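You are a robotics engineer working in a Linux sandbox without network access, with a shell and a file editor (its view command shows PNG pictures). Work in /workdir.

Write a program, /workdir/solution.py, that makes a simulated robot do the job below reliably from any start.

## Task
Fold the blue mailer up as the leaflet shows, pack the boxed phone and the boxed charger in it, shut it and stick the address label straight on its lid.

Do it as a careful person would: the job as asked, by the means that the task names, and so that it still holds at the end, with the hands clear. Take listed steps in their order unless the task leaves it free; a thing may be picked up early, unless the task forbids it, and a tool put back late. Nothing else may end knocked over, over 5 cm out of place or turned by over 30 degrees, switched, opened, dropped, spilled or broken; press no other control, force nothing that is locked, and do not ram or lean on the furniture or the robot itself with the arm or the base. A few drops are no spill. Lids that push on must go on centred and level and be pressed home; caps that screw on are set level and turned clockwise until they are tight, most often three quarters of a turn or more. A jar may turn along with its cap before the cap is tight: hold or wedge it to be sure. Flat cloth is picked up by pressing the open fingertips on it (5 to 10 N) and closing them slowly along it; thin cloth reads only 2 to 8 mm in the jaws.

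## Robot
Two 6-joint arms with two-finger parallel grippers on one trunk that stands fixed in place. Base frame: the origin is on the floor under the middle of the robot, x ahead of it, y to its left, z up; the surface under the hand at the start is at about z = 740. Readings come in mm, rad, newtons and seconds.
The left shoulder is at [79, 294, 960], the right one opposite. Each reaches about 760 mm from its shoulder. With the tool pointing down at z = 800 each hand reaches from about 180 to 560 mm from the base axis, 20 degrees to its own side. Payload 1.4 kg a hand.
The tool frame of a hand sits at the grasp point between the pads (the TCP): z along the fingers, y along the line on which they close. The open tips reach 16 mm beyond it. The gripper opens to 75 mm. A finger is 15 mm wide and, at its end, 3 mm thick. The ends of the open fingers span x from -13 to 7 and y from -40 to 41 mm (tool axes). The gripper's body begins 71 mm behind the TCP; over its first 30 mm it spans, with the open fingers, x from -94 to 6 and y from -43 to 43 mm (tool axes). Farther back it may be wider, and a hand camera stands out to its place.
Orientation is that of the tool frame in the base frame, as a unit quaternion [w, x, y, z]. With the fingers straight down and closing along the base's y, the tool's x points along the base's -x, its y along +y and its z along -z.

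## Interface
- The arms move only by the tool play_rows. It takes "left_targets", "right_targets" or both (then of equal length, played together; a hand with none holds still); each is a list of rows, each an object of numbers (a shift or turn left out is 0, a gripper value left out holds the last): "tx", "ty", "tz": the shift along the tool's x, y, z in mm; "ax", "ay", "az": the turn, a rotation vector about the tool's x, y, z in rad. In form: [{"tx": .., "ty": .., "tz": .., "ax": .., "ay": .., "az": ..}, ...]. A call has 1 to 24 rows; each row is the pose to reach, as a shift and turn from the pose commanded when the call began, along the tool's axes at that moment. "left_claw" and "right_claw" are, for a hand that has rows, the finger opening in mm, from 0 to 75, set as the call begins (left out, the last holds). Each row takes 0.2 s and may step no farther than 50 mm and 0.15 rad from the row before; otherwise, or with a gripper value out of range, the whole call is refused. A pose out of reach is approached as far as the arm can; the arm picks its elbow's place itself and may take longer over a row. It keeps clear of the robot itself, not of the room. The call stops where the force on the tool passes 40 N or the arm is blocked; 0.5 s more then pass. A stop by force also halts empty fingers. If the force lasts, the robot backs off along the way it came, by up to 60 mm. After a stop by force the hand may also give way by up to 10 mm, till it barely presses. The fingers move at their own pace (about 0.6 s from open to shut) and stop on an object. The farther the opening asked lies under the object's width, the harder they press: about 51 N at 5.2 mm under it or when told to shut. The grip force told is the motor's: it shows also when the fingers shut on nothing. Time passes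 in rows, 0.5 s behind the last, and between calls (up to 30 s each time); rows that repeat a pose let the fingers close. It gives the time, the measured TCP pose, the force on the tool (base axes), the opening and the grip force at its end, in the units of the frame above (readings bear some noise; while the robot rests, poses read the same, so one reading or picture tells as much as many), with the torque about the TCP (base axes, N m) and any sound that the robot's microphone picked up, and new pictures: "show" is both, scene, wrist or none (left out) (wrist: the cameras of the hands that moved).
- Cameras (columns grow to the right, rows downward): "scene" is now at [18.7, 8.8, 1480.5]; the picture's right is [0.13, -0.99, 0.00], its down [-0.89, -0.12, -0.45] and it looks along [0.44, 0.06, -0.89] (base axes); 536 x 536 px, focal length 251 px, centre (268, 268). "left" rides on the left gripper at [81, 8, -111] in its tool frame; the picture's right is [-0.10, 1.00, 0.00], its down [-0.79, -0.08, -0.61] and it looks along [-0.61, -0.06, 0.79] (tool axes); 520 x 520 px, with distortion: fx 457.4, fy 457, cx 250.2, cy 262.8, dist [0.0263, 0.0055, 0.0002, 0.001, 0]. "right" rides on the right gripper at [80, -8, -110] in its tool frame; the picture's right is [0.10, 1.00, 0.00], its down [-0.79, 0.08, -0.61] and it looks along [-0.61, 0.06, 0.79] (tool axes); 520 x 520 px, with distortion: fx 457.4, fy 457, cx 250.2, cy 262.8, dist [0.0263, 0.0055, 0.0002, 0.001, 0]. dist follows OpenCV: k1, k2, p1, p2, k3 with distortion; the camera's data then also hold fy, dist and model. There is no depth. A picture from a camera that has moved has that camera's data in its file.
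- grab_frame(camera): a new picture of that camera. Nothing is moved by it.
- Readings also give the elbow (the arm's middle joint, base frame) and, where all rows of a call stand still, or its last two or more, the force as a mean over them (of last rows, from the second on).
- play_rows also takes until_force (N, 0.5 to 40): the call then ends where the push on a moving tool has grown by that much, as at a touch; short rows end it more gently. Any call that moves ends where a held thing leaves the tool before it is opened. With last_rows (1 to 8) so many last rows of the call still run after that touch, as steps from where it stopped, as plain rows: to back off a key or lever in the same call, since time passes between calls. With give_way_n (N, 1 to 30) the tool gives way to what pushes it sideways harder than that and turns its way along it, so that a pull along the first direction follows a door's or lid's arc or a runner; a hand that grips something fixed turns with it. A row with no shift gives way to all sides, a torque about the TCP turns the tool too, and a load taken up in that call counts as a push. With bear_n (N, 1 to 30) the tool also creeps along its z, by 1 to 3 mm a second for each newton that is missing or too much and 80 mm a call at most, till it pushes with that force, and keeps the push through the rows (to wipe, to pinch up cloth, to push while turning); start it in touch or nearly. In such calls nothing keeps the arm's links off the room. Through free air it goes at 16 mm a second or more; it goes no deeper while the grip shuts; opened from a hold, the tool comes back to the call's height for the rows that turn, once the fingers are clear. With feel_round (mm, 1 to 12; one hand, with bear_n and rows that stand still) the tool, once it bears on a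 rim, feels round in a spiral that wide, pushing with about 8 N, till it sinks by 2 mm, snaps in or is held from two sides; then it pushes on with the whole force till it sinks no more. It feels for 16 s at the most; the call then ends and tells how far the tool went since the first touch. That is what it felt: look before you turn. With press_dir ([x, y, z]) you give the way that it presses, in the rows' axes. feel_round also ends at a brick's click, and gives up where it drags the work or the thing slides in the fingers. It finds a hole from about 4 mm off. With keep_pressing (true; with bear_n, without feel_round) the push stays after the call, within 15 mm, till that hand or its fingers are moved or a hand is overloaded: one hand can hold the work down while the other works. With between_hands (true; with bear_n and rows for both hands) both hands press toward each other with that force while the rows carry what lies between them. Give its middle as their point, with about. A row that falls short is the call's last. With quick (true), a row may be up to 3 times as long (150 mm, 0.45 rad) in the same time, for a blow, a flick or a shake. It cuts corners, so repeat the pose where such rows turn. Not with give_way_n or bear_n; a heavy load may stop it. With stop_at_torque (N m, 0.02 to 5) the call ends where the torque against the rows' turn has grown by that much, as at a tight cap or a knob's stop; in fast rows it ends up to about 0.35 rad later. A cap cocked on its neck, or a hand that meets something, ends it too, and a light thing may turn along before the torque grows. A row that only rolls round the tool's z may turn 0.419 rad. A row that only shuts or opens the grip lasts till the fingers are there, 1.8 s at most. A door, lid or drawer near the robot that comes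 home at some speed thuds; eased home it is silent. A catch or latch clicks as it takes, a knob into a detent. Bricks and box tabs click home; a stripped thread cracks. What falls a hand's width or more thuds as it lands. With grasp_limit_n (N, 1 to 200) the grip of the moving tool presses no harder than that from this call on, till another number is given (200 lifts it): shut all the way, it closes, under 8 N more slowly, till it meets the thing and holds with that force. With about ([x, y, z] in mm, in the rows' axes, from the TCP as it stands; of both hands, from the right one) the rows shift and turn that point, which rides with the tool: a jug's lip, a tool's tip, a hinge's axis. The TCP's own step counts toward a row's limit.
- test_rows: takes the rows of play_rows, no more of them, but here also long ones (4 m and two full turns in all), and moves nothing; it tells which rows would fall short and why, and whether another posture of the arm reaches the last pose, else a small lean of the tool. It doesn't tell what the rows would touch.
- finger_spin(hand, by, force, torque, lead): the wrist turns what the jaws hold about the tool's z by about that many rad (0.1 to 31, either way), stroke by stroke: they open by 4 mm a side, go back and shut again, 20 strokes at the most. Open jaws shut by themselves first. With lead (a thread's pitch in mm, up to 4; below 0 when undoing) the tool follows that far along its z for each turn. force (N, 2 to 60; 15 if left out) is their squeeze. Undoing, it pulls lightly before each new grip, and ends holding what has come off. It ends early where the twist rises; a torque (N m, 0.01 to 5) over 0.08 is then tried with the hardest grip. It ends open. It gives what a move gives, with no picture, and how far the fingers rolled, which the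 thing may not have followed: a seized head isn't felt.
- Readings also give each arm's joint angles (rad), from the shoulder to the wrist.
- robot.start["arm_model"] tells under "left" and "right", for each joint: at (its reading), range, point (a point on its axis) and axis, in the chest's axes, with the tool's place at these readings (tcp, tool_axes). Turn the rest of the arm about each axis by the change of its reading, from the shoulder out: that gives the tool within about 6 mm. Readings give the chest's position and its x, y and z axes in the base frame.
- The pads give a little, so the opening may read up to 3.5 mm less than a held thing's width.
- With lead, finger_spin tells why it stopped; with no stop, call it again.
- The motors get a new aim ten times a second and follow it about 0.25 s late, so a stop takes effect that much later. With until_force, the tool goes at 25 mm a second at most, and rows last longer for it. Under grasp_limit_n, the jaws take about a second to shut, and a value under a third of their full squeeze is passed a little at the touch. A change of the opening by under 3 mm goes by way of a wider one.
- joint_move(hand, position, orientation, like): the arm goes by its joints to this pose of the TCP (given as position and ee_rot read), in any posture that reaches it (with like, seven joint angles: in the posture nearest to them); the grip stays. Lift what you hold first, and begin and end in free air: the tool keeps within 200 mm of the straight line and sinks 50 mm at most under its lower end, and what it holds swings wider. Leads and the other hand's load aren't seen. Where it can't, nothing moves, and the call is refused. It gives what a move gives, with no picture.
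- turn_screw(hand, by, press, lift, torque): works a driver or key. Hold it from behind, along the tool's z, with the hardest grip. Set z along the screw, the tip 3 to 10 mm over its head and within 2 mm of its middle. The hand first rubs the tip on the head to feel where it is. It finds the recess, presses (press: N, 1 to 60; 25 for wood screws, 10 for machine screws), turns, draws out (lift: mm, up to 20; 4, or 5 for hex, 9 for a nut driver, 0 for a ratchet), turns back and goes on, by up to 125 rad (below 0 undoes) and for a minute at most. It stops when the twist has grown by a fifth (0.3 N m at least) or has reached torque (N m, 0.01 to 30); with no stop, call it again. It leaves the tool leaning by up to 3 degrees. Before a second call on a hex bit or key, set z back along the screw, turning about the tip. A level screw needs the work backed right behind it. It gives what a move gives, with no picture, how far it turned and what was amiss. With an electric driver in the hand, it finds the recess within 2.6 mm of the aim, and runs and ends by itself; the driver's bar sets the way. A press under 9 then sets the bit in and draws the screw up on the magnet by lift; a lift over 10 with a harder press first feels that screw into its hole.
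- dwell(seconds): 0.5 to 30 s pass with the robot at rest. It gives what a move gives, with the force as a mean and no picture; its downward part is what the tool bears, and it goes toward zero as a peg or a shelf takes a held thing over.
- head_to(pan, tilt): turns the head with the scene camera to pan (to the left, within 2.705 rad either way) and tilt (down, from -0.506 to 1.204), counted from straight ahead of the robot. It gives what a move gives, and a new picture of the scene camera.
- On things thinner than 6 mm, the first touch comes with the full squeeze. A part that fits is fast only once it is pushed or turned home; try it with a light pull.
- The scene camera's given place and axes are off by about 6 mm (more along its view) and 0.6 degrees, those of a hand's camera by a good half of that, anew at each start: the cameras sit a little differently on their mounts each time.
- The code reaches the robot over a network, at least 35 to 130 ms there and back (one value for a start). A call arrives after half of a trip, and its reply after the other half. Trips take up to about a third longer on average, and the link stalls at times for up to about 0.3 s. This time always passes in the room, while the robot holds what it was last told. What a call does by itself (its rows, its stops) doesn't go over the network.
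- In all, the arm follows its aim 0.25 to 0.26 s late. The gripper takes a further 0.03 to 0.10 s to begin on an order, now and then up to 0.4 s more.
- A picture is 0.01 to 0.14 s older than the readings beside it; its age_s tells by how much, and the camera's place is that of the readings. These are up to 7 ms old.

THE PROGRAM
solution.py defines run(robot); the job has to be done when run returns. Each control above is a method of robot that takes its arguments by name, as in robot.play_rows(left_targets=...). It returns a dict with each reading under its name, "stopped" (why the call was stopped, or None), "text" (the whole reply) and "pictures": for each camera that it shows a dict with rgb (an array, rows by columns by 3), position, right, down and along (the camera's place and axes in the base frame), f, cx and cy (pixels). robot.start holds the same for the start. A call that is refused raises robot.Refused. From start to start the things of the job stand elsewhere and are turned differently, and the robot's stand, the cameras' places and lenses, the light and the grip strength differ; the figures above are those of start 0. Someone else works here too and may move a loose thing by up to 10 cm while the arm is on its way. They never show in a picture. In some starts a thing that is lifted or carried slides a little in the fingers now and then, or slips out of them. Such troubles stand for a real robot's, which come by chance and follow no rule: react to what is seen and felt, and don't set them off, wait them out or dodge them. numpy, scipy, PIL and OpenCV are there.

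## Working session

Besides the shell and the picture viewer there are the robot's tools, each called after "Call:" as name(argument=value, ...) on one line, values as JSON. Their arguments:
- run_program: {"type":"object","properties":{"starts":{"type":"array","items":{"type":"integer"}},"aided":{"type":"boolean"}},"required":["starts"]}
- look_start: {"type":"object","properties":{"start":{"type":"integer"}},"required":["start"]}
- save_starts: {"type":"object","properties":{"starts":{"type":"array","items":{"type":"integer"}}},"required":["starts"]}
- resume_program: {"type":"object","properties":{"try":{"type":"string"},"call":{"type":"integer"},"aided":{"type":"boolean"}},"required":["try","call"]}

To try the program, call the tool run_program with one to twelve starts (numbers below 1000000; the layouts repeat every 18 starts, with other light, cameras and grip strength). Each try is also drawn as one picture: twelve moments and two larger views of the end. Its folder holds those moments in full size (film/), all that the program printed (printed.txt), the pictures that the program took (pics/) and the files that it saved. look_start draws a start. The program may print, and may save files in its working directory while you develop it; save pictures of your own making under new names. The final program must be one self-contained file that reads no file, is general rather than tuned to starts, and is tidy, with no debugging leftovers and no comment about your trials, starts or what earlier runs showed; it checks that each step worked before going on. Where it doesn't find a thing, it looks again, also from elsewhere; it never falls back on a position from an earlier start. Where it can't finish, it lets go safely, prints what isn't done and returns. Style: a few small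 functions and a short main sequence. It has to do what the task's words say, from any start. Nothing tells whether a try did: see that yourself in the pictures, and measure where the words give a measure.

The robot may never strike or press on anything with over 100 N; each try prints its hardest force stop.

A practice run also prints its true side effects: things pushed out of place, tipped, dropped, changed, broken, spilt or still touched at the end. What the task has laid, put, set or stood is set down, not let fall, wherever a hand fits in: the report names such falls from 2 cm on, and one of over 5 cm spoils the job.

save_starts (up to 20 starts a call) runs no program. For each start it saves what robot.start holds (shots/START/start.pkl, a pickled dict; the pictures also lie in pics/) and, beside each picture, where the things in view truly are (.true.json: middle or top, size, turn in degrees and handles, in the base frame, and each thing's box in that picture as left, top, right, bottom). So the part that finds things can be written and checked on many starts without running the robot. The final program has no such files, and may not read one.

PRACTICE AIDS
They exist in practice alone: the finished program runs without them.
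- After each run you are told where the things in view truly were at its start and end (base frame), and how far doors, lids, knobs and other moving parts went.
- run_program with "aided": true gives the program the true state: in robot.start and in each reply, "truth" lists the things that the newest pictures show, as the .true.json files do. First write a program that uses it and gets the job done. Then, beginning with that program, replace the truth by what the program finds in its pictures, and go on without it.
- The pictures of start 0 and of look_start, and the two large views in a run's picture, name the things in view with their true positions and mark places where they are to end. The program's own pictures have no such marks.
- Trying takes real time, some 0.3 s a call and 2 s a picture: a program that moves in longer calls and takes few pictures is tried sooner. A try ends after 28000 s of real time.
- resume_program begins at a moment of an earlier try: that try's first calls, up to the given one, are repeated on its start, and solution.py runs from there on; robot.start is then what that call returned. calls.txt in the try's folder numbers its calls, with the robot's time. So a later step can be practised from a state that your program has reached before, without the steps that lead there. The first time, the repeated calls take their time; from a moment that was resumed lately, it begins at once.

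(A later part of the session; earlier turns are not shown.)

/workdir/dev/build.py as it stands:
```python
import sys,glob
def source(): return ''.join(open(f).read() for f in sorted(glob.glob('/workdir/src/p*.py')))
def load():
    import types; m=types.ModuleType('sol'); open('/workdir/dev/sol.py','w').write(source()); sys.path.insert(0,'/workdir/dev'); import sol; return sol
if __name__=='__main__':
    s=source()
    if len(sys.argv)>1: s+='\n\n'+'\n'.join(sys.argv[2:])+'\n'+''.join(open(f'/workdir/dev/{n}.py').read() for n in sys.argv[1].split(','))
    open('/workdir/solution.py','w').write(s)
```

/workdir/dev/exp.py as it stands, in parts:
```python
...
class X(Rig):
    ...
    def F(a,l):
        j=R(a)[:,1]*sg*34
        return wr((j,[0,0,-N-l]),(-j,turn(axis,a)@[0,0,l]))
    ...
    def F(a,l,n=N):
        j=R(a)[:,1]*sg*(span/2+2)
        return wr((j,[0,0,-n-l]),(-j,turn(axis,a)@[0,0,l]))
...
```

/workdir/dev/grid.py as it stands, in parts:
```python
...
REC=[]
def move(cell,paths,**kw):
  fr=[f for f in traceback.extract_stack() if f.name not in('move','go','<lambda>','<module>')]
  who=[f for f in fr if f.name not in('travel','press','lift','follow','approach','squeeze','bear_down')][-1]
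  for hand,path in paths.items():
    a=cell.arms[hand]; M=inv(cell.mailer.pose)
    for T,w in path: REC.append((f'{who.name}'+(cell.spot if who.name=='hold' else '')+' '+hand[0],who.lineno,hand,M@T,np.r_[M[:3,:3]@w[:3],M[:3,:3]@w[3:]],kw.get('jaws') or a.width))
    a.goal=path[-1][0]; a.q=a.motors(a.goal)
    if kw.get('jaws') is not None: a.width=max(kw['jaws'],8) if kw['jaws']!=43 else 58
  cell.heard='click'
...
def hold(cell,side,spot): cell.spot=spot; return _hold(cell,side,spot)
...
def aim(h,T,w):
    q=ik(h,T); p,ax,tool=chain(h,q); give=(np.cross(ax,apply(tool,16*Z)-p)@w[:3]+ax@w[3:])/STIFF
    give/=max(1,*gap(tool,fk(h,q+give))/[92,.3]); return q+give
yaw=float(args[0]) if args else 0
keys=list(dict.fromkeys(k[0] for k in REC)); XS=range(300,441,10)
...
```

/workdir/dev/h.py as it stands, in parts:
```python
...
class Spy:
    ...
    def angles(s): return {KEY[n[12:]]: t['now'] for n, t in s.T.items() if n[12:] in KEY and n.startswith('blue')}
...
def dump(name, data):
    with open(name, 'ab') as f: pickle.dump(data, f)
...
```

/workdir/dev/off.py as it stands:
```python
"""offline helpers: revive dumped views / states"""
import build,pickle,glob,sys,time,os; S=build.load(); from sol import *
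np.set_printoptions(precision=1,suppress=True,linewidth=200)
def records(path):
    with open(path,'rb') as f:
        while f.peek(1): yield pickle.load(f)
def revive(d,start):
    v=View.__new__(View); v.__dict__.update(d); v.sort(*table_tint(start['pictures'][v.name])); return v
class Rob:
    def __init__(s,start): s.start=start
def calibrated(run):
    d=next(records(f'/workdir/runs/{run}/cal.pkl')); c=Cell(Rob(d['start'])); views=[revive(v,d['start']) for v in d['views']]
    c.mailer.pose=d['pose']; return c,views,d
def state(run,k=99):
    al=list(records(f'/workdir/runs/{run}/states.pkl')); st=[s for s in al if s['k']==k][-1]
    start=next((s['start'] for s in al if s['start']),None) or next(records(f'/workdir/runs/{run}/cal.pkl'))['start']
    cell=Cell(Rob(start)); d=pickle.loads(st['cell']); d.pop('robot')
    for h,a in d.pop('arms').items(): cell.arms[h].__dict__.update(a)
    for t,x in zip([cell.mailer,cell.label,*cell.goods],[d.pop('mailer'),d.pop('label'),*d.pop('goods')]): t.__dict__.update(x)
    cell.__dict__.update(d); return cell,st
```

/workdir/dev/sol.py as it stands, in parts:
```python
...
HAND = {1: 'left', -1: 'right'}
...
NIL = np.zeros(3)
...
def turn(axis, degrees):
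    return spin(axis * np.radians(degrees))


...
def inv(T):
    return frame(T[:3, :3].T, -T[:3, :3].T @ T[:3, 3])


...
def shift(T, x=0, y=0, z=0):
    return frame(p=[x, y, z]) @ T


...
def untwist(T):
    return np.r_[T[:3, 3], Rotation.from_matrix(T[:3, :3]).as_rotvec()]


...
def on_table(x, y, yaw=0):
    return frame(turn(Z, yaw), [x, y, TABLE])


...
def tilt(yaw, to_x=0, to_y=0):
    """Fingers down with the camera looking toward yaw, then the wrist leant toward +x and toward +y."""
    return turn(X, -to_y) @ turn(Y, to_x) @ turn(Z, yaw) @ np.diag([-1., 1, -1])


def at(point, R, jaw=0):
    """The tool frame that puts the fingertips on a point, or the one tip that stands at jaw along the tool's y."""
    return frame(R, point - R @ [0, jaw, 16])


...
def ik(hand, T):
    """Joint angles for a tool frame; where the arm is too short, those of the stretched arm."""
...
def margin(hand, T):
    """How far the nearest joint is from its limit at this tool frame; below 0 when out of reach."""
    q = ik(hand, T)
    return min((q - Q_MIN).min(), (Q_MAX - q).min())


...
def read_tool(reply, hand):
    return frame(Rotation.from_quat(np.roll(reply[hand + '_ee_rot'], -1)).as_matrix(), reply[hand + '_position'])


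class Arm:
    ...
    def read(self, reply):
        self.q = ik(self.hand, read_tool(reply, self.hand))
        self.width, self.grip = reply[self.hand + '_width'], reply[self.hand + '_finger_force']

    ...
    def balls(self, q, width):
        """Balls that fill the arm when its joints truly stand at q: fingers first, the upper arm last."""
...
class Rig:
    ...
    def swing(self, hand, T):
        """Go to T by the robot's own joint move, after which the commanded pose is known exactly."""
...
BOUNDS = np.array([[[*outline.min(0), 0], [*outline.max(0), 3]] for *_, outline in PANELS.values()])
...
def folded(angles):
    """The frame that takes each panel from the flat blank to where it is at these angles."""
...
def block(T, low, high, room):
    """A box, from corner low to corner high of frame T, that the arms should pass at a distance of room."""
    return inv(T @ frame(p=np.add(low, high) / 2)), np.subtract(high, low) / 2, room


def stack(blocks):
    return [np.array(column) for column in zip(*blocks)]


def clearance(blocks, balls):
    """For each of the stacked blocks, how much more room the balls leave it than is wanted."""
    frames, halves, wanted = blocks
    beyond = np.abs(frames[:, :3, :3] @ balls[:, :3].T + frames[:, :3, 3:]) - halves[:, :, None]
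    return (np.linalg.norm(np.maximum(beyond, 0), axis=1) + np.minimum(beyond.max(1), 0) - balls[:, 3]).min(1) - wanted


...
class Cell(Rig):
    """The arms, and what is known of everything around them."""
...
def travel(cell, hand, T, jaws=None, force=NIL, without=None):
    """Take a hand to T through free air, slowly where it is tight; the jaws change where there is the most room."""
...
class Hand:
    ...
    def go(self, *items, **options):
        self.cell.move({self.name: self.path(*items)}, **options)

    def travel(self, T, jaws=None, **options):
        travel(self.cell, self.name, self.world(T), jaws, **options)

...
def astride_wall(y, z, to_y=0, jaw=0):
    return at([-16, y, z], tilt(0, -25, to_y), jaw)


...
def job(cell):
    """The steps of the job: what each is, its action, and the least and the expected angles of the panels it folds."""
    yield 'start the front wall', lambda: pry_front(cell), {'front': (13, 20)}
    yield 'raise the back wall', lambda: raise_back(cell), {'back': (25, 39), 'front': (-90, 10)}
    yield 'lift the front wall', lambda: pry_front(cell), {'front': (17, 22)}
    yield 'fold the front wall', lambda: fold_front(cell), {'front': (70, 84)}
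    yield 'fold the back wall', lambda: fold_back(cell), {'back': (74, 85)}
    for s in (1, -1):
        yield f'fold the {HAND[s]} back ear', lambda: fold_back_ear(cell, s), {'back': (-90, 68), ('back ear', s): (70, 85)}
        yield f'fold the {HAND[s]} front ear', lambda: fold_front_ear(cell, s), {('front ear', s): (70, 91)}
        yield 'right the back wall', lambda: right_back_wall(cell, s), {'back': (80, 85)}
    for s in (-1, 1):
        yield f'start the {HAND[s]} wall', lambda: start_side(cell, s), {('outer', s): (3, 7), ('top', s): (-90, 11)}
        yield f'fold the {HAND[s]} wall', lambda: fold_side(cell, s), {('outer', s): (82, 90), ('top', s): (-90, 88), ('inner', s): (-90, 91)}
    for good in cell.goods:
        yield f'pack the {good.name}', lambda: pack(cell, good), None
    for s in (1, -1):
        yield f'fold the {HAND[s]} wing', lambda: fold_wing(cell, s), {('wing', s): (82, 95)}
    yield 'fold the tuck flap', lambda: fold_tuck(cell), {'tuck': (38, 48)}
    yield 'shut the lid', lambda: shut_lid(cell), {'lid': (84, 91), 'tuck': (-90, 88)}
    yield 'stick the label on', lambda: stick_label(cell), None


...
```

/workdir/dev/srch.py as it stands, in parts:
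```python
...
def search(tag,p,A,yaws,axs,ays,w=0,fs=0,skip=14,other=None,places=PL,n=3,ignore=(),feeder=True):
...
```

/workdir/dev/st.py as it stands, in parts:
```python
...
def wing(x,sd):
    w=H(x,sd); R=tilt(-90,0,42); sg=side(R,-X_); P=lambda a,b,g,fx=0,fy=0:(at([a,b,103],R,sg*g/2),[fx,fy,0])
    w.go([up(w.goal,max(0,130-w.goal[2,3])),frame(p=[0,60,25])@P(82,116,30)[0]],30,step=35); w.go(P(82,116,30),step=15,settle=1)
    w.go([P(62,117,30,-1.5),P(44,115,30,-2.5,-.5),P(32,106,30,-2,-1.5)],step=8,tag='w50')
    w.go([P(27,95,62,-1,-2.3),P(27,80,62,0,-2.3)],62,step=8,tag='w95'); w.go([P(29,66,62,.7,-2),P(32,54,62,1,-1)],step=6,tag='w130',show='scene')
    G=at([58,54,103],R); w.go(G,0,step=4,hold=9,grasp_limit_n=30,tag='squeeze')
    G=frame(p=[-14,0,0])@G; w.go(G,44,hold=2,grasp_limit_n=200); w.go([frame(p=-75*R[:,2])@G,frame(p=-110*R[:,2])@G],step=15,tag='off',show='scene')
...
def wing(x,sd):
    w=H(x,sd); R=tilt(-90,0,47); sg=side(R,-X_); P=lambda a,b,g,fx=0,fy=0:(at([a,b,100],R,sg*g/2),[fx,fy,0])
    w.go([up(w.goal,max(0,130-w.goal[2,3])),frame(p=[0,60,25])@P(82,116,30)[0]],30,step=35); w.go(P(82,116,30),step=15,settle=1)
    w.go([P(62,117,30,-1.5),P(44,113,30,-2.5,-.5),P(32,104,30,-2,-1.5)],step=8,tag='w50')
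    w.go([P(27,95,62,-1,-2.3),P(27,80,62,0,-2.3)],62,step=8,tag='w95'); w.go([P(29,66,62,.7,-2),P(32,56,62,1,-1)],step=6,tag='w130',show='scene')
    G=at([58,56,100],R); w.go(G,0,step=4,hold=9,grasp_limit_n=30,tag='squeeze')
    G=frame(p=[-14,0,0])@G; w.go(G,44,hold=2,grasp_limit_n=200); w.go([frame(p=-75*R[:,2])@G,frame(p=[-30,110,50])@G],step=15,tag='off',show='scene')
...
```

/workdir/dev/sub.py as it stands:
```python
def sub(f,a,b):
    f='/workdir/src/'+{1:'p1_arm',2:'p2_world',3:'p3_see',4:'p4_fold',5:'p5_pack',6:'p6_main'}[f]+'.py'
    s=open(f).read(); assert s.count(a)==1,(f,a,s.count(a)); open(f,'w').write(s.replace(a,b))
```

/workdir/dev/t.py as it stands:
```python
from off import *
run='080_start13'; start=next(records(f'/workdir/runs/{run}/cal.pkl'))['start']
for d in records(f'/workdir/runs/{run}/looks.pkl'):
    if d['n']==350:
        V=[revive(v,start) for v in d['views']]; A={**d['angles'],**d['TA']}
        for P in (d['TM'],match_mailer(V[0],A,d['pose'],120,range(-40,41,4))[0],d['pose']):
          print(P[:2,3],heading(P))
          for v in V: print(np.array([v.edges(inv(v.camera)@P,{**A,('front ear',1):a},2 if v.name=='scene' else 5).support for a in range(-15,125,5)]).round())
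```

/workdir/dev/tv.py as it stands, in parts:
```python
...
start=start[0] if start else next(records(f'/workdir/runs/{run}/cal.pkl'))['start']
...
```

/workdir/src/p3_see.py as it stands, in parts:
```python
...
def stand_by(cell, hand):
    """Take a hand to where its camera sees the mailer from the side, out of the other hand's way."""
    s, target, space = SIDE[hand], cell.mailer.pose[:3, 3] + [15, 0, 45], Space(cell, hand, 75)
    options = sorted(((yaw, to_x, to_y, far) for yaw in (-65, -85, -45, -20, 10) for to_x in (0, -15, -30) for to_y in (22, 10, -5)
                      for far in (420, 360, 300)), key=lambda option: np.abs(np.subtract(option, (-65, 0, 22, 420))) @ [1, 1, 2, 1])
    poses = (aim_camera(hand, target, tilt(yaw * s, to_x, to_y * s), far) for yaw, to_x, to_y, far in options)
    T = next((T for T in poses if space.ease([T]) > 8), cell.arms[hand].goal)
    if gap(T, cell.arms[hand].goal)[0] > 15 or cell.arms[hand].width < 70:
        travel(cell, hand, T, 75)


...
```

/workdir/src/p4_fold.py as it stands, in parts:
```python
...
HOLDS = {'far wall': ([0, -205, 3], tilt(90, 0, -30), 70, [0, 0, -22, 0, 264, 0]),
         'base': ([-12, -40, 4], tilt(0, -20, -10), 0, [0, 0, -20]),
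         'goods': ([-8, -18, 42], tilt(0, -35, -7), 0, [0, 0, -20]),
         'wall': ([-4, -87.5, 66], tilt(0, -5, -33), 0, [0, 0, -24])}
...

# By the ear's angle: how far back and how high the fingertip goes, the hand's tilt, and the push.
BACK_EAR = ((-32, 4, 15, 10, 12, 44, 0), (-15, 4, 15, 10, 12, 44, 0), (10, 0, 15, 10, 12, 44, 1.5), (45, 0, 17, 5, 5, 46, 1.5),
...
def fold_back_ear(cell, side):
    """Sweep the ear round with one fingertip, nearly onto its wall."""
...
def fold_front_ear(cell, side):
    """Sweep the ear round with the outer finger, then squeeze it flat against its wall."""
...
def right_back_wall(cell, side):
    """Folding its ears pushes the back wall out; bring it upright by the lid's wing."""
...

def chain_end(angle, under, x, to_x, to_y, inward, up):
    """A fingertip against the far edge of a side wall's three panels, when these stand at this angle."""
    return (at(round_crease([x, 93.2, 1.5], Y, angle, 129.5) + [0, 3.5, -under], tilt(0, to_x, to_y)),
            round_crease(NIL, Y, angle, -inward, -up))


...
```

```bash
cd /workdir/dev && python3 - <<'E'
import sys; sys.path.insert(0,'/workdir/dev')
from sub import sub
s=open('/workdir/src/p4_fold.py').read()
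a=s.index("# By the ear's angle"); b=s.index('def chain_end')
s=s[:a]+'''# By an ear's angle: how far its wall gives way, the fingertip's height, and the hand's tilt at the back and at the front.
EAR_SWEEP = ((-32, 4, 15, 10, 12, 44, 25, -5, 42), (-15, 4, 15, 10, 12, 44, 25, -5, 42), (10, 0, 15, 10, 12, 44, 25, -5, 42),
             (45, 0, 17, 5, 5, 46, 20, 0, 42), (60, 0, 18, 8, -2, 45, 15, 0, 42), (90, 1, 20, 15, -15, 44, 5, 5, 42),
             (110, 2, 22, 28, -21, 43, 0, 10, 40), (125, 5, 22, 38, -25, 42, 0, 12, 38), (145, 8, 22, 36, -29, 43, 0, 15, 35),
             (160, 11, 22, 35, -31, 44, 0, 18, 32))
ENDS = {'back': 1, 'front': -1}


def fold_ear(cell, wall, side):
    """Sweep an ear round with the shut fingertips, nearly onto its wall."""
    hand, end, path = hold(cell, side, 'base'), ENDS[wall], []
    for angle, give, z, *tilts in EAR_SWEEP:
        R = np.diag([end, 1, 1]) @ turn(Z, angle)
        tip = [end * (52.5 + give), 90, z] + R @ [7 if end > 0 else np.interp(angle, (10, 90), (16, 7)), 32, 0]
        path.append((at(tip, tilt(*tilts[:3] if end > 0 else tilts[3:])), -1.5 * (angle > 0) * R[:, 0]))
    hand.travel(shift(path[0][0], 0, 35, 12), 0)
    hand.go(path[0], step=12, settle=1)
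    hand.go(*path[1:6], step=8)
    hand.go(*path[6:], step=6)
    hand.go(*[shift(hand.goal, -end * x, y, z) for x, y, z in (NIL, (25, -3, 8), (45, 20, 40))], step=20)
    cell.angles.update({wall: 62, (wall + ' ear', side): 85})


def right_wall(cell, wall, side):
    """Folding an ear pushes its wall out; bring the wall upright, the back one by the lid's wing."""
    hand, end = hold(cell, side, 'base'), ENDS[wall]
    T = at([58, 122, 122], tilt(0, -14, 20)) if end > 0 else at([-69, 60, 48], tilt(0, 0, 20))
    hand.travel(shift(T, end * (20 + T[2, 3] / 45 * (90 - cell.angles[wall])), 2), 0)
    hand.go((T, -1.5 * end * X), step=12)
    hand.go(shift(T, 16 * end, 2), shift(T, 16 * end, 40, 15), step=20)


def squeeze(hand, T, back, grip):
    """Shut the jaws on a flap and its wall, and let the flap spring back toward x by back."""
    hand.go(T, jaws=0, grip=grip, step=4, hold=9)
    hand.go(shift(T, back), jaws=44, hold=2)


'''+s[b:]
open('/workdir/src/p4_fold.py','w').write(s)
sub(6,'''        yield f'fold the {HAND[s]} back ear', lambda: fold_back_ear(cell, s), {'back': (-90, 68), ('back ear', s): (70, 85)}
        yield f'fold the {HAND[s]} front ear', lambda: fold_front_ear(cell, s), {('front ear', s): (70, 91)}
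        yield 'right the back wall', lambda: right_back_wall(cell, s), {'back': (80, 85)}
''','''        for wall in ENDS:
            yield f'fold the {HAND[s]} {wall} ear', lambda: fold_ear(cell, wall, s), {wall: (-90, 62), (wall + ' ear', s): (72, 85)}
            yield f'right the {wall} wall', lambda: right_wall(cell, wall, s), {wall: (75, 80)}
''')
sub(3,"for yaw in (-65, -85, -45, -20, 10) for to_x in (0, -15, -30)","for yaw in (-95, -80, -65, -45, -20, 10) for to_x in (0, -15, -30)")
sub(3,"(-65, 0, 22, 420)","(-95, 0, 22, 420)")
s=open('/workdir/dev/grid.py').read()
s=s.replace("yaw=float(args[0])","if __name__!='__main__': args=['0','zzz']\nyaw=float(args[0])").replace("REC.append((f'{who.name}'+(cell.spot if who.name=='hold' else '')+' '+hand[0],who.lineno,","REC.append((f'{who.name}'+(cell.spot if who.name=='hold' else '')+' '+hand[0]+(' F' if 'front' in what and 'ear' in what+who.name or 'right the front' in what else ''),(cell.held,dict(cell.angles)),")
open('/workdir/dev/grid.py','w').write(s)
E
cat > holdopt.py <<'E'
from grid import *
import grid
def dist(A,B): return cdist(A[:,:3],B[:,:3])-A[:,3:]-B[:,3]
def evaluate(spot,point,R,jaws,push,ys=(20,60)):
    out=dict(arm=1e3,finger=1e3,box=1e3,xmin=0,reach=9); push=np.r_[push,NIL][:6]
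    for side in (1,-1):
        h=HAND[-side]; F=np.diag([1.,side,1,1]); T=F@at(point,R)@F; w=np.r_[F[:3,:3]@push[:3],side*F[:3,:3]@push[3:]]
        W=[r for r in REC if r[1][0]==(h,spot) and r[2]!=h]
        if not W: continue
        for y in ys:
            M=on_table(380,y); H=c.arms[h].balls(ik(h,M@T),jaws); HA=c.arms[h].balls(aim(h,M@T,w),jaws)
            key=(spot,side,y)
            if key not in CACHE: CACHE[key]=np.array([c.arms[r[2]].balls(ik(r[2],M@r[3]),r[5]) for r in W]),stack([block(M@P,*b,0) for A in {str(r[1][1]):r[1][1] for r in W}.values() for (n,P),b in zip(folded(A).items(),BOUNDS) if n!='base'])
            WB,blocks=CACHE[key]
            for HH in (H,HA):
                d=dist(WB[:,20:].reshape(-1,4),HH[20:]).min(1).reshape(len(W),-1).min(1)
                if d.min()<out['arm']: out['arm']=d.min(); out['who']=W[d.argmin()][0]
            out['finger']=min(out['finger'],dist(WB.reshape(-1,4),H).min())
            out['box']=min(out['box'],clearance(blocks,H[[i for i in range(len(H)) if i not in(0,1,10,11)]]).min())
            out['reach']=min(out['reach'],*(margin(h,on_table(x,y,a)@T) for x in (350,400) for a in (-8,8)))
            out['xmin']=max(out['xmin'],380-min(clearance(plate,B)[0] for B in (H,HA)))
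    return out
CACHE={}
if __name__=='__main__':
  for spot,(point,R,jaws,push) in HOLDS.items(): print(spot,{k:v if isinstance(v,str) else round(float(v),2) for k,v in evaluate(spot,point,R,jaws,push).items()})
  for spot,pts in (('base',[[x,y,4] for x in(-12,5) for y in (-40,-25)]),('goods',[[-8,-18,42]]),('wall',[[-4,-87.5,66]])):
    res=[]
    for p in pts:
      for yaw in (-90,-60,-30,0,30,60,90):
        for tx in (-35,-20,-10,0):
          for ty in (-5,-15,-25,-35):
            o=evaluate(spot,p,tilt(yaw,tx,ty),0,HOLDS[spot][3])
            res.append((min(o['arm']-25,2*(o['box']-2),(365-o['xmin']),200*(o['reach']-.08),o['finger']-8),p,yaw,tx,ty,o))
    for r in sorted(res,key=lambda r:-r[0])[:6]: print(spot,round(r[0]),r[1:5],{k:v if isinstance(v,str) else round(float(v),2) for k,v in r[5].items()})
E
time python3 holdopt.py; python3 grid.py 0 ' F'
```

```text
                         y=-20           | y=20            | y=60            | y=100            x=300..440
far wall {'arm': 105.07, 'finger': 105.07, 'box': 16.75, 'xmin': 287.66, 'reach': 0.52, 'who': 'pry_front l'}
base {'arm': 22.55, 'finger': 22.55, 'box': -2.47, 'xmin': 380.56, 'reach': 0.72, 'who': 'fold_side r'}
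goods {'arm': 49.23, 'finger': 39.95, 'box': 10.0, 'xmin': 403.18, 'reach': 0.63, 'who': 'fold_wing l'}
wall {'arm': 26.41, 'finger': 26.41, 'box': 9.51, 'xmin': 325.16, 'reach': 0.73, 'who': 'shut_lid r'}
base -5 ([-12, -25, 4], 90, -10, -35) {'arm': 19.89, 'finger': 19.89, 'box': 0.45, 'xmin': 307.39, 'reach': 0.56, 'who': 'fold_side l'}
base -6 ([-12, -25, 4], 90, 0, -35) {'arm': 19.13, 'finger': 19.13, 'box': 3.2, 'xmin': 293.47, 'reach': 0.71, 'who': 'fold_side l'}
base -7 ([5, -25, 4], 90, -10, -35) {'arm': 18.44, 'finger': 18.44, 'box': 3.99, 'xmin': 291.89, 'reach': 0.62, 'who': 'fold_side l'}
base -7 ([-12, -25, 4], 30, -20, -25) {'arm': 17.86, 'finger': 17.86, 'box': -1.28, 'xmin': 371.96, 'reach': 0.61, 'who': 'fold_side l'}
base -9 ([-12, -25, 4], 60, -10, -35) {'arm': 16.09, 'finger': 16.09, 'box': -2.23, 'xmin': 318.25, 'reach': 0.62, 'who': 'fold_side r'}
base -10 ([-12, -25, 4], -30, -20, -5) {'arm': 18.47, 'finger': 18.47, 'box': 2.42, 'xmin': 374.57, 'reach': 0.52, 'who': 'fold_side r'}
goods 28 ([-8, -18, 42], 90, -20, -25) {'arm': 57.64, 'finger': 35.95, 'box': 23.16, 'xmin': 318.73, 'reach': 0.64, 'who': 'fold_wing l'}
goods 26 ([-8, -18, 42], 90, -20, -35) {'arm': 74.93, 'finger': 57.0, 'box': 14.98, 'xmin': 316.51, 'reach': 0.5, 'who': 'fold_wing l'}
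goods 24 ([-8, -18, 42], 90, -35, -15) {'arm': 54.83, 'finger': 33.87, 'box': 14.11, 'xmin': 336.07, 'reach': 0.54, 'who': 'fold_wing r'}
goods 21 ([-8, -18, 42], 90, -35, -25) {'arm': 68.72, 'finger': 47.53, 'box': 12.45, 'xmin': 334.7, 'reach': 0.44, 'who': 'fold_wing r'}
goods 17 ([-8, -18, 42], 90, -10, -25) {'arm': 49.79, 'finger': 31.6, 'box': 10.36, 'xmin': 303.48, 'reach': 0.76, 'who': 'fold_wing l'}
goods 17 ([-8, -18, 42], 90, -35, -5) {'arm': 41.67, 'finger': 25.32, 'box': 14.26, 'xmin': 335.76, 'reach': 0.65, 'who': 'fold_wing r'}
wall 14 ([-4, -87.5, 66], 0, 0, -35) {'arm': 38.56, 'finger': 34.95, 'box': 9.54, 'xmin': 306.87, 'reach': 0.74, 'who': 'shut_lid r'}
wall -5 ([-4, -87.5, 66], 0, -10, -35) {'arm': 19.66, 'finger': 19.66, 'box': 13.62, 'xmin': 341.46, 'reach': 0.62, 'who': 'shut_lid r'}
wall -9 ([-4, -87.5, 66], 30, 0, -35) {'arm': 20.92, 'finger': 14.63, 'box': -2.42, 'xmin': 294.58, 'reach': 0.75, 'who': 'shut_lid r'}
wall -11 ([-4, -87.5, 66], 0, 0, -25) {'arm': 21.58, 'finger': 18.39, 'box': -3.63, 'xmin': 302.41, 'reach': 0.73, 'who': 'shut_lid r'}
wall -16 ([-4, -87.5, 66], 30, -10, -35) {'arm': 9.26, 'finger': 9.06, 'box': 6.53, 'xmin': 335.08, 'reach': 0.63, 'who': 'shut_lid r'}
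wall -18 ([-4, -87.5, 66], -30, 0, -35) {'arm': 7.23, 'finger': 10.07, 'box': 11.39, 'xmin': 296.4, 'reach': 0.76, 'who': 'shut_lid r'}
                         y=-20           | y=20            | y=60            | y=100            x=300..440
fold_ear l F             PPPPPPPP....... | PPPPPPPP....... | PPPPPPPP....... | PPPPPPPP.......
right_wall l F           P.............. | P.............. | P.............. | P..............
fold_ear r F             PPPPPPPP....... | PPPPPPPP....... | PPPPPPPP....... | PPPPPPPP......2
right_wall r F           P.............. | P.............. | OO............. | OOO............
real	0m23.775s
user	0m23.686s
sys	0m0.143s
```

```bash
cd /workdir/dev && python3 - <<'E'
s=open('holdopt.py').read()
s=s.replace("(('base',[[x,y,4] for x in(-12,5) for y in (-40,-25)]),('goods',[[-8,-18,42]]),('wall',[[-4,-87.5,66]]))","(('base',[[x,y,4] for x in(-32,-22,-12) for y in (-52,-42,-32)]),)").replace("(-90,-60,-30,0,30,60,90)","(-20,0,15,30,75,90)").replace("(-35,-20,-10,0)","(-15,-8,0)").replace("(-5,-15,-25,-35)","(-12,-18,-24,-30)")
open('t.py','w').write(s)
E
time python3 t.py | tail -6
```

```text
base -3 ([-22, -42, 4], 90, 0, -30) {'arm': 25.53, 'finger': 25.53, 'box': 0.7, 'xmin': 293.7, 'reach': 0.69, 'who': 'fold_side r'}
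base -3 ([-12, -32, 4], 0, -15, -12) {'arm': 21.93, 'finger': 21.93, 'box': 1.79, 'xmin': 364.96, 'reach': 0.79, 'who': 'fold_side r'}
base -3 ([-12, -42, 4], 90, -8, -30) {'arm': 25.65, 'finger': 25.65, 'box': 0.44, 'xmin': 306.81, 'reach': 0.61, 'who': 'fold_side r'}
base -5 ([-12, -42, 4], 0, -15, -12) {'arm': 30.48, 'finger': 30.48, 'box': -0.39, 'xmin': 364.95, 'reach': 0.76, 'who': 'fold_side l'}
base -5 ([-12, -42, 4], 90, 0, -30) {'arm': 25.34, 'finger': 25.34, 'box': -0.48, 'xmin': 293.44, 'reach': 0.73, 'who': 'fold_side l'}
base -5 ([-32, -32, 4], 0, -8, -12) {'arm': 20.0, 'finger': 20.0, 'box': 0.57, 'xmin': 360.43, 'reach': 0.83, 'who': 'fold_side r'}
real	0m29.259s
user	0m29.002s
sys	0m0.191s
```

```bash
cd /workdir && cat > dev/x_probe.py <<'E'
def prepare(cell): pass
def experiment(cell):
    rng = np.random.default_rng(1); arm = cell.arms['left']; out = []
    cell.swing('left', at([380, 330, 900], tilt(0)))
    for p, R in (([-12, -42, 4], tilt(90, -8, -30)), ([-12, -36, 4], tilt(0, -15, -12)), ([-4, -87.5, 66], tilt(0, 0, -35))):
        H = shift(at(p, R), 380, 40, 850); cell.swing('right', H)
        W = [astride_wall(51, 70, 15, -30), astride_wall(50, 50, 10, -30), astride_wall(52, 32, 5, -30), astride_wall(90, 30), at([-30, 64, 22], tilt(0, 18, 32))]
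        W += [at([rng.uniform(-60, 60), 60, rng.uniform(10, 120)], tilt(*rng.uniform([-90, -25, 0], [60, 20, 40]))) for _ in range(12)]
        for T in W:
            P = [shift(T, 380, 40 + y, 850) for y in np.linspace(80, -150, 24)]
            rows = [dict(zip(('tx', 'ty', 'tz', 'ax', 'ay', 'az'), untwist(inv(arm.aim) @ T).tolist())) for T in P]
            out.append((read_tool(cell.robot.last, 'right'), P, cell.robot.r.test_rows(left_targets=rows)['text']))
    dump('probe.pkl', out)
E
python3 dev/build.py h,x_probe
```

```text
(no output)
```

Call:
run_program(starts=[1])

```text
start 1: the program ran to its end; ended at 10 s after 55 calls; force stops 0; side effects: none; picture: runs/081_start1/film.png
truly, at the start (base frame, mm): blue mailer middle [463.0, 248.0, 741.0], turned -98.0 degrees; boxed phone middle [478.0, -124.0, 749.0], turned -39.0 degrees; blue mailer inside top [467.0, 248.0, 743.0], turned -98.0 degrees; boxed charger middle [563.0, 17.0, 750.0], turned 147.0 degrees; address label middle [390.0, 582.0, 815.0], turned -79.0 degrees; blue mailer left front ear middle [398.0, 371.0, 741.0], turned to -0.0 degrees (shut 90.0, open 0.0); blue mailer front wall middle [381.0, 259.0, 741.0], turned to 0.0 degrees (shut 90.0, open 0.0); blue mailer left outer wall middle [480.0, 372.0, 741.0], turned to 0.0 degrees (shut 90.0, open 0.0); blue mailer right front ear middle [367.0, 148.0, 741.0], turned to -0.0 degrees (shut 90.0, open 0.0); blue mailer left wall top middle [485.0, 407.0, 741.0], turned to -0.0 degrees (shut 90.0, open 0.0); blue mailer right inner wall middle [437.0, 56.0, 741.0], turned to -0.0 degrees (shut 90.0, open 0.0); blue mailer left inner wall middle [490.0, 440.0, 742.0], turned to -0.0 degrees (shut 90.0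, open 0.0); blue mailer right wall top middle [441.0, 90.0, 741.0], turned to -0.0 degrees (shut 90.0, open 0.0); blue mailer right outer wall middle [446.0, 124.0, 741.0], turned to -0.0 degrees (shut 90.0, open 0.0); blue mailer left back ear middle [559.0, 349.0, 742.0], turned to 0.0 degrees (shut 90.0, open 0.0); blue mailer back wall middle [546.0, 237.0, 741.0], turned to -0.0 degrees (shut 90.0, open 0.0)
truly, at the end (base frame, mm): blue mailer middle [463.0, 248.0, 741.0], turned -98.0 degrees; boxed phone middle [478.0, -124.0, 749.0], turned -39.0 degrees; blue mailer inside top [467.0, 248.0, 743.0], turned -98.0 degrees; boxed charger middle [563.0, 17.0, 750.0], turned 147.0 degrees; blue mailer left front ear middle [398.0, 371.0, 741.0], turned to -0.0 degrees (shut 90.0, open 0.0); blue mailer front wall middle [381.0, 259.0, 741.0], turned to 0.0 degrees (shut 90.0, open 0.0); blue mailer left outer wall middle [480.0, 372.0, 741.0], turned to 0.0 degrees (shut 90.0, open 0.0); blue mailer left wall top middle [485.0, 407.0, 741.0], turned to -0.0 degrees (shut 90.0, open 0.0); blue mailer right inner wall middle [437.0, 56.0, 741.0], turned to -0.0 degrees (shut 90.0, open 0.0); blue mailer left inner wall middle [490.0, 440.0, 742.0], turned to -0.0 degrees (shut 90.0, open 0.0); blue mailer right wall top middle [441.0, 90.0, 741.0], turned to -0.0 degrees (shut 90.0, open 0.0); blue mailer left back ear middle [559.0, 349.0, 742.0], turned to 0.0 degrees (shut 90.0, open 0.0); blue mailer right front ear middle [367.0, 148.0, 741.0], turned to -0.0 degrees (shut 90.0, open 0.0); blue mailer back wall middle [546.0, 237.0, 741.0], turned to -0.0 degrees (shut 90.0, open 0.0); blue mailer right outer wall middle [446.0, 124.0, 741.0], turned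 to -0.0 degrees (shut 90.0, open 0.0); blue mailer right back ear middle [529.0, 126.0, 741.0], turned to 0.0 degrees (shut 90.0, open 0.0)
truly, parts that move: blue mailer left front ear turns from 90 (shut) to 0 (open) degrees: -0 at the start, -0 to -0 on the way, -0 at the end; blue mailer front wall turns from 90 (shut) to 0 (open) degrees: 0 at the start, 0 to 0 on the way, 0 at the end; blue mailer left outer wall turns from 90 (shut) to 0 (open) degrees: 0 at the start, 0 to 0 on the way, 0 at the end; blue mailer right front ear turns from 90 (shut) to 0 (open) degrees: -0 at the start, -0 to -0 on the way, -0 at the end; blue mailer left wall top turns from 90 (shut) to 0 (open) degrees: -0 at the start, -0 to -0 on the way, -0 at the end; blue mailer right inner wall turns from 90 (shut) to 0 (open) degrees: -0 at the start, -0 to -0 on the way, -0 at the end; blue mailer left inner wall turns from 90 (shut) to 0 (open) degrees: -0 at the start, -0 to -0 on the way, -0 at the end; blue mailer right wall top turns from 90 (shut) to 0 (open) degrees: -0 at the start, -0 to -0 on the way, -0 at the end
prepare 4
```

```bash
cd /workdir/dev && cat > t.py <<'E'
from off import *
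import re
out=next(records(sorted(glob.glob('/workdir/runs/*/probe.pkl'))[-1])); c=Cell(Rob(pickle.load(open('/workdir/shots/0/start.pkl','rb'))))
for i,(H,P,t) in enumerate(out):
    m=re.search(r'\(row (\d+): ([^;]*); short by ([\d.]+) mm and ([\d.]+) rad',t)
    if not m: print(i,t[:60]); continue
    k,why,d=int(m[1]),m[2],float(m[3]); T=shift(P[k-1],y=min(d,10))
    A,B=c.arms['left'].balls(ik('left',T),75),c.arms['right'].balls(ik('right',H),75)
    D=cdist(A[:,:3],B[:,:3])-A[:,3:]-B[:,3]; am=lambda D,o:np.add(np.unravel_index(D.argmin(),D.shape),o)
    print(i%17,why[-14:],'dy',80-10*(k-1)+min(d,10),'all',D.min().round(),am(D,0),'body',D[20:,20:].min().round(),am(D[20:,20:],20))
E
python3 t.py
```

```text
0  the other arm dy -86.0 all -22.0 [16 28] body -9.0 [29 38]
1  the other arm dy -66.0 all -26.0 [18 27] body -11.0 [20 26]
2  the other arm dy -42.0 all -12.0 [19 28] body -7.0 [29 27]
3  the other arm dy -34.0 all -3.0 [19 28] body -2.0 [29 27]
4  the other arm dy -146.0 all -32.0 [20 25] body -32.0 [20 25]
5  the shoulder) dy 90 all 101.0 [26 38] body 101.0 [26 38]
6  the other arm dy -10 all -2.0 [16 28] body -0.0 [29 38]
7  the shoulder) dy -20 all 6.0 [15 28] body 32.0 [29 38]
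8  the other arm dy -32.0 all -24.0 [29 27] body -24.0 [29 27]
9  the shoulder) dy 86.0 all 130.0 [13 28] body 159.0 [29 28]
10  the other arm dy -41.0 all -3.0 [16 28] body 33.0 [26 38]
11 every row is in reach
12  the other arm dy -115.0 all -21.0 [33 26] body -21.0 [33 26]
13  the other arm dy -65.0 all -12.0 [11 28] body 30.0 [20 38]
14  the other arm dy -125.0 all -17.0 [21 27] body -17.0 [21 27]
15  the shoulder) dy 90.0 all 88.0 [19 28] body 97.0 [26 28]
16  the other arm dy -70.0 all -24.0 [13 28] body 9.0 [20 38]
0  the other arm dy -54.0 all -13.0 [11  7] body 12.0 [29 38]
1  the other arm dy -60 all -19.0 [17 20] body 7.0 [26 38]
2  the other arm dy -40 all -18.0 [19 29] body 1.0 [29 29]
3  the other arm dy -30 all -8.0 [19 29] body 4.0 [29 29]
4  the other arm dy -110 all -30.0 [20 23] body -30.0 [20 23]
5  the other arm dy -114.0 all -33.0 [21  8] body -31.0 [20 23]
6  the other arm dy -124.0 all -33.0 [20 23] body -33.0 [20 23]
7  the other arm dy -92.0 all -27.0 [15 23] body 9.0 [23 29]
8  the other arm dy -102.0 all -25.0 [15 23] body 5.0 [23 29]
9  the other arm dy -121.0 all -29.0 [21 29] body -29.0 [21 29]
10  the other arm dy -20 all -2.0 [28 38] body -2.0 [28 38]
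11  the other arm dy -10 all -18.0 [19 29] body -9.0 [29 29]
12  the other arm dy -96.0 all -26.0 [29 26] body -26.0 [29 26]
13  the other arm dy -131.0 all -22.0 [7 8] body -21.0 [21 26]
14  the shoulder) dy 70 all 57.0 [26 38] body 57.0 [26 38]
15  the other arm dy -66.0 all -28.0 [27 26] body -28.0 [27 26]
16  the other arm dy -46.0 all -26.0 [16 20] body -5.0 [26 38]
34 every row is in reach
35 every row is in reach
36 every row is in reach
37 every row is in reach
38 every row is in reach
39 every row is in reach
6  the other arm dy -140.0 all -27.0 [27 20] body -27.0 [27 20]
41 every row is in reach
42 every row is in reach
43 every row is in reach
44 every row is in reach
11  the shoulder) dy 90 all 143.0 [19  3] body 162.0 [26 29]
46 every row is in reach
47 every row is in reach
48 every row is in reach
49 every row is in reach
16  the shoulder) dy -80 all -2.0 [17  3] body 42.0 [29 26]
```

```bash
cd /workdir/dev && python3 - <<'E'
import sys; sys.path.insert(0,'/workdir/dev')
from sub import sub
sub(2,".min() - 50]",".min() - 30]")
sub(4,"([-12, -40, 4], tilt(0, -20, -10), 0,","([-14, -38, 4], tilt(90, -5, -30), 0,")
sub(4,"([-8, -18, 42], tilt(0, -35, -7), 0,","([-8, -18, 42], tilt(90, -20, -30), 0,")
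sub(4,"tilt(0, -5, -33), 0,","tilt(0, 0, -35), 0,")
E
cat > t.py <<'E'
from off import *
c=Cell(Rob(pickle.load(open('/workdir/shots/0/start.pkl','rb'))))
plate=stack([block(np.eye(4),[-77,-420,815],[162,420,858],12)])
for yaw in (0,25,40,55,70):
  for tx in (-5,5):
    for ty in (35,42):
        o=[]
        for s in (1,-1):
            F=np.diag([1.,s,1,1]); T=on_table(380,40)@F@at([-87,109,15],tilt(yaw,tx,ty))@F; h=HAND[s]; B=c.arms[h].balls(ik(h,T),0)
            o+=[380-clearance(plate,B)[0],margin(h,T)*100]
        print(yaw,tx,ty,np.array(o),'table',(B[20:,2]-B[20:,3]).min().round()-740)
E
python3 t.py
```

```text
0 -5 35 [384.6  59.2 384.6  64.8] table 54.0
0 -5 42 [384.6  58.3 384.6  60.2] table 42.0
0 5 35 [359.7  80.1 359.7  84.9] table 47.0
0 5 42 [360.7  79.9 360.7  80.9] table 36.0
25 -5 35 [374.6  57.4 374.6  61. ] table 43.0
25 -5 42 [377.5  57.4 377.5  57.3] table 30.0
25 5 35 [347.9  78.3 347.9  81.2] table 37.0
25 5 42 [351.3  79.  351.3  78.2] table 24.0
40 -5 35 [359.   54.9 359.   57.5] table 36.0
40 -5 42 [361.7  55.5 361.7  54.4] table 22.0
40 5 35 [333.3  75.8 333.3  77.6] table 31.0
40 5 42 [336.3  77.  336.3  75.1] table 17.0
55 -5 35 [340.1  51.6 340.1  53.3] table 30.0
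55 -5 42 [342.1  52.6 342.1  50.7] table 15.0
55 5 35 [315.6  72.3 315.6  73.3] table 27.0
55 5 42 [317.7  73.9 317.7  71.2] table 13.0
70 -5 35 [319.3  47.5 319.3  33.9] table 27.0
70 -5 42 [320.6  48.9 320.6  35.1] table 12.0
70 5 35 [296.5  68.  296.5  48.2] table 27.0
70 5 42 [297.3  70.  297.3  52.2] table 12.0
```

```bash
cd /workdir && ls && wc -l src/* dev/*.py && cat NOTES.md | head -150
```

```text
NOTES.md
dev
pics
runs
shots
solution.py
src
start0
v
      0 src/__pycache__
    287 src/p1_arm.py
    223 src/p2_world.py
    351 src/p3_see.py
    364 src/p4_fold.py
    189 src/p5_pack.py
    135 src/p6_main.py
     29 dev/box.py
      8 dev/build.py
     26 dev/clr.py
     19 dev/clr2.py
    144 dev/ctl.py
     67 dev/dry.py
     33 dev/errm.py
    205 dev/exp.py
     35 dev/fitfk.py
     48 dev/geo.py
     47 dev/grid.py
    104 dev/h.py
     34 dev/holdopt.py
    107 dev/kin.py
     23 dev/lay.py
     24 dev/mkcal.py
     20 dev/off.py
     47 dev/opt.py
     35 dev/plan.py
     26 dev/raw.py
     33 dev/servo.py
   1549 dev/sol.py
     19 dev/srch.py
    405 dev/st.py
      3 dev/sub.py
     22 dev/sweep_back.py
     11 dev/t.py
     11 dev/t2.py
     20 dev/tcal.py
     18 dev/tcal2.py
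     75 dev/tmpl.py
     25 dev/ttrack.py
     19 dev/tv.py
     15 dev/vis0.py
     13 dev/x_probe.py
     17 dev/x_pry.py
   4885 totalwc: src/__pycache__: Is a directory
```

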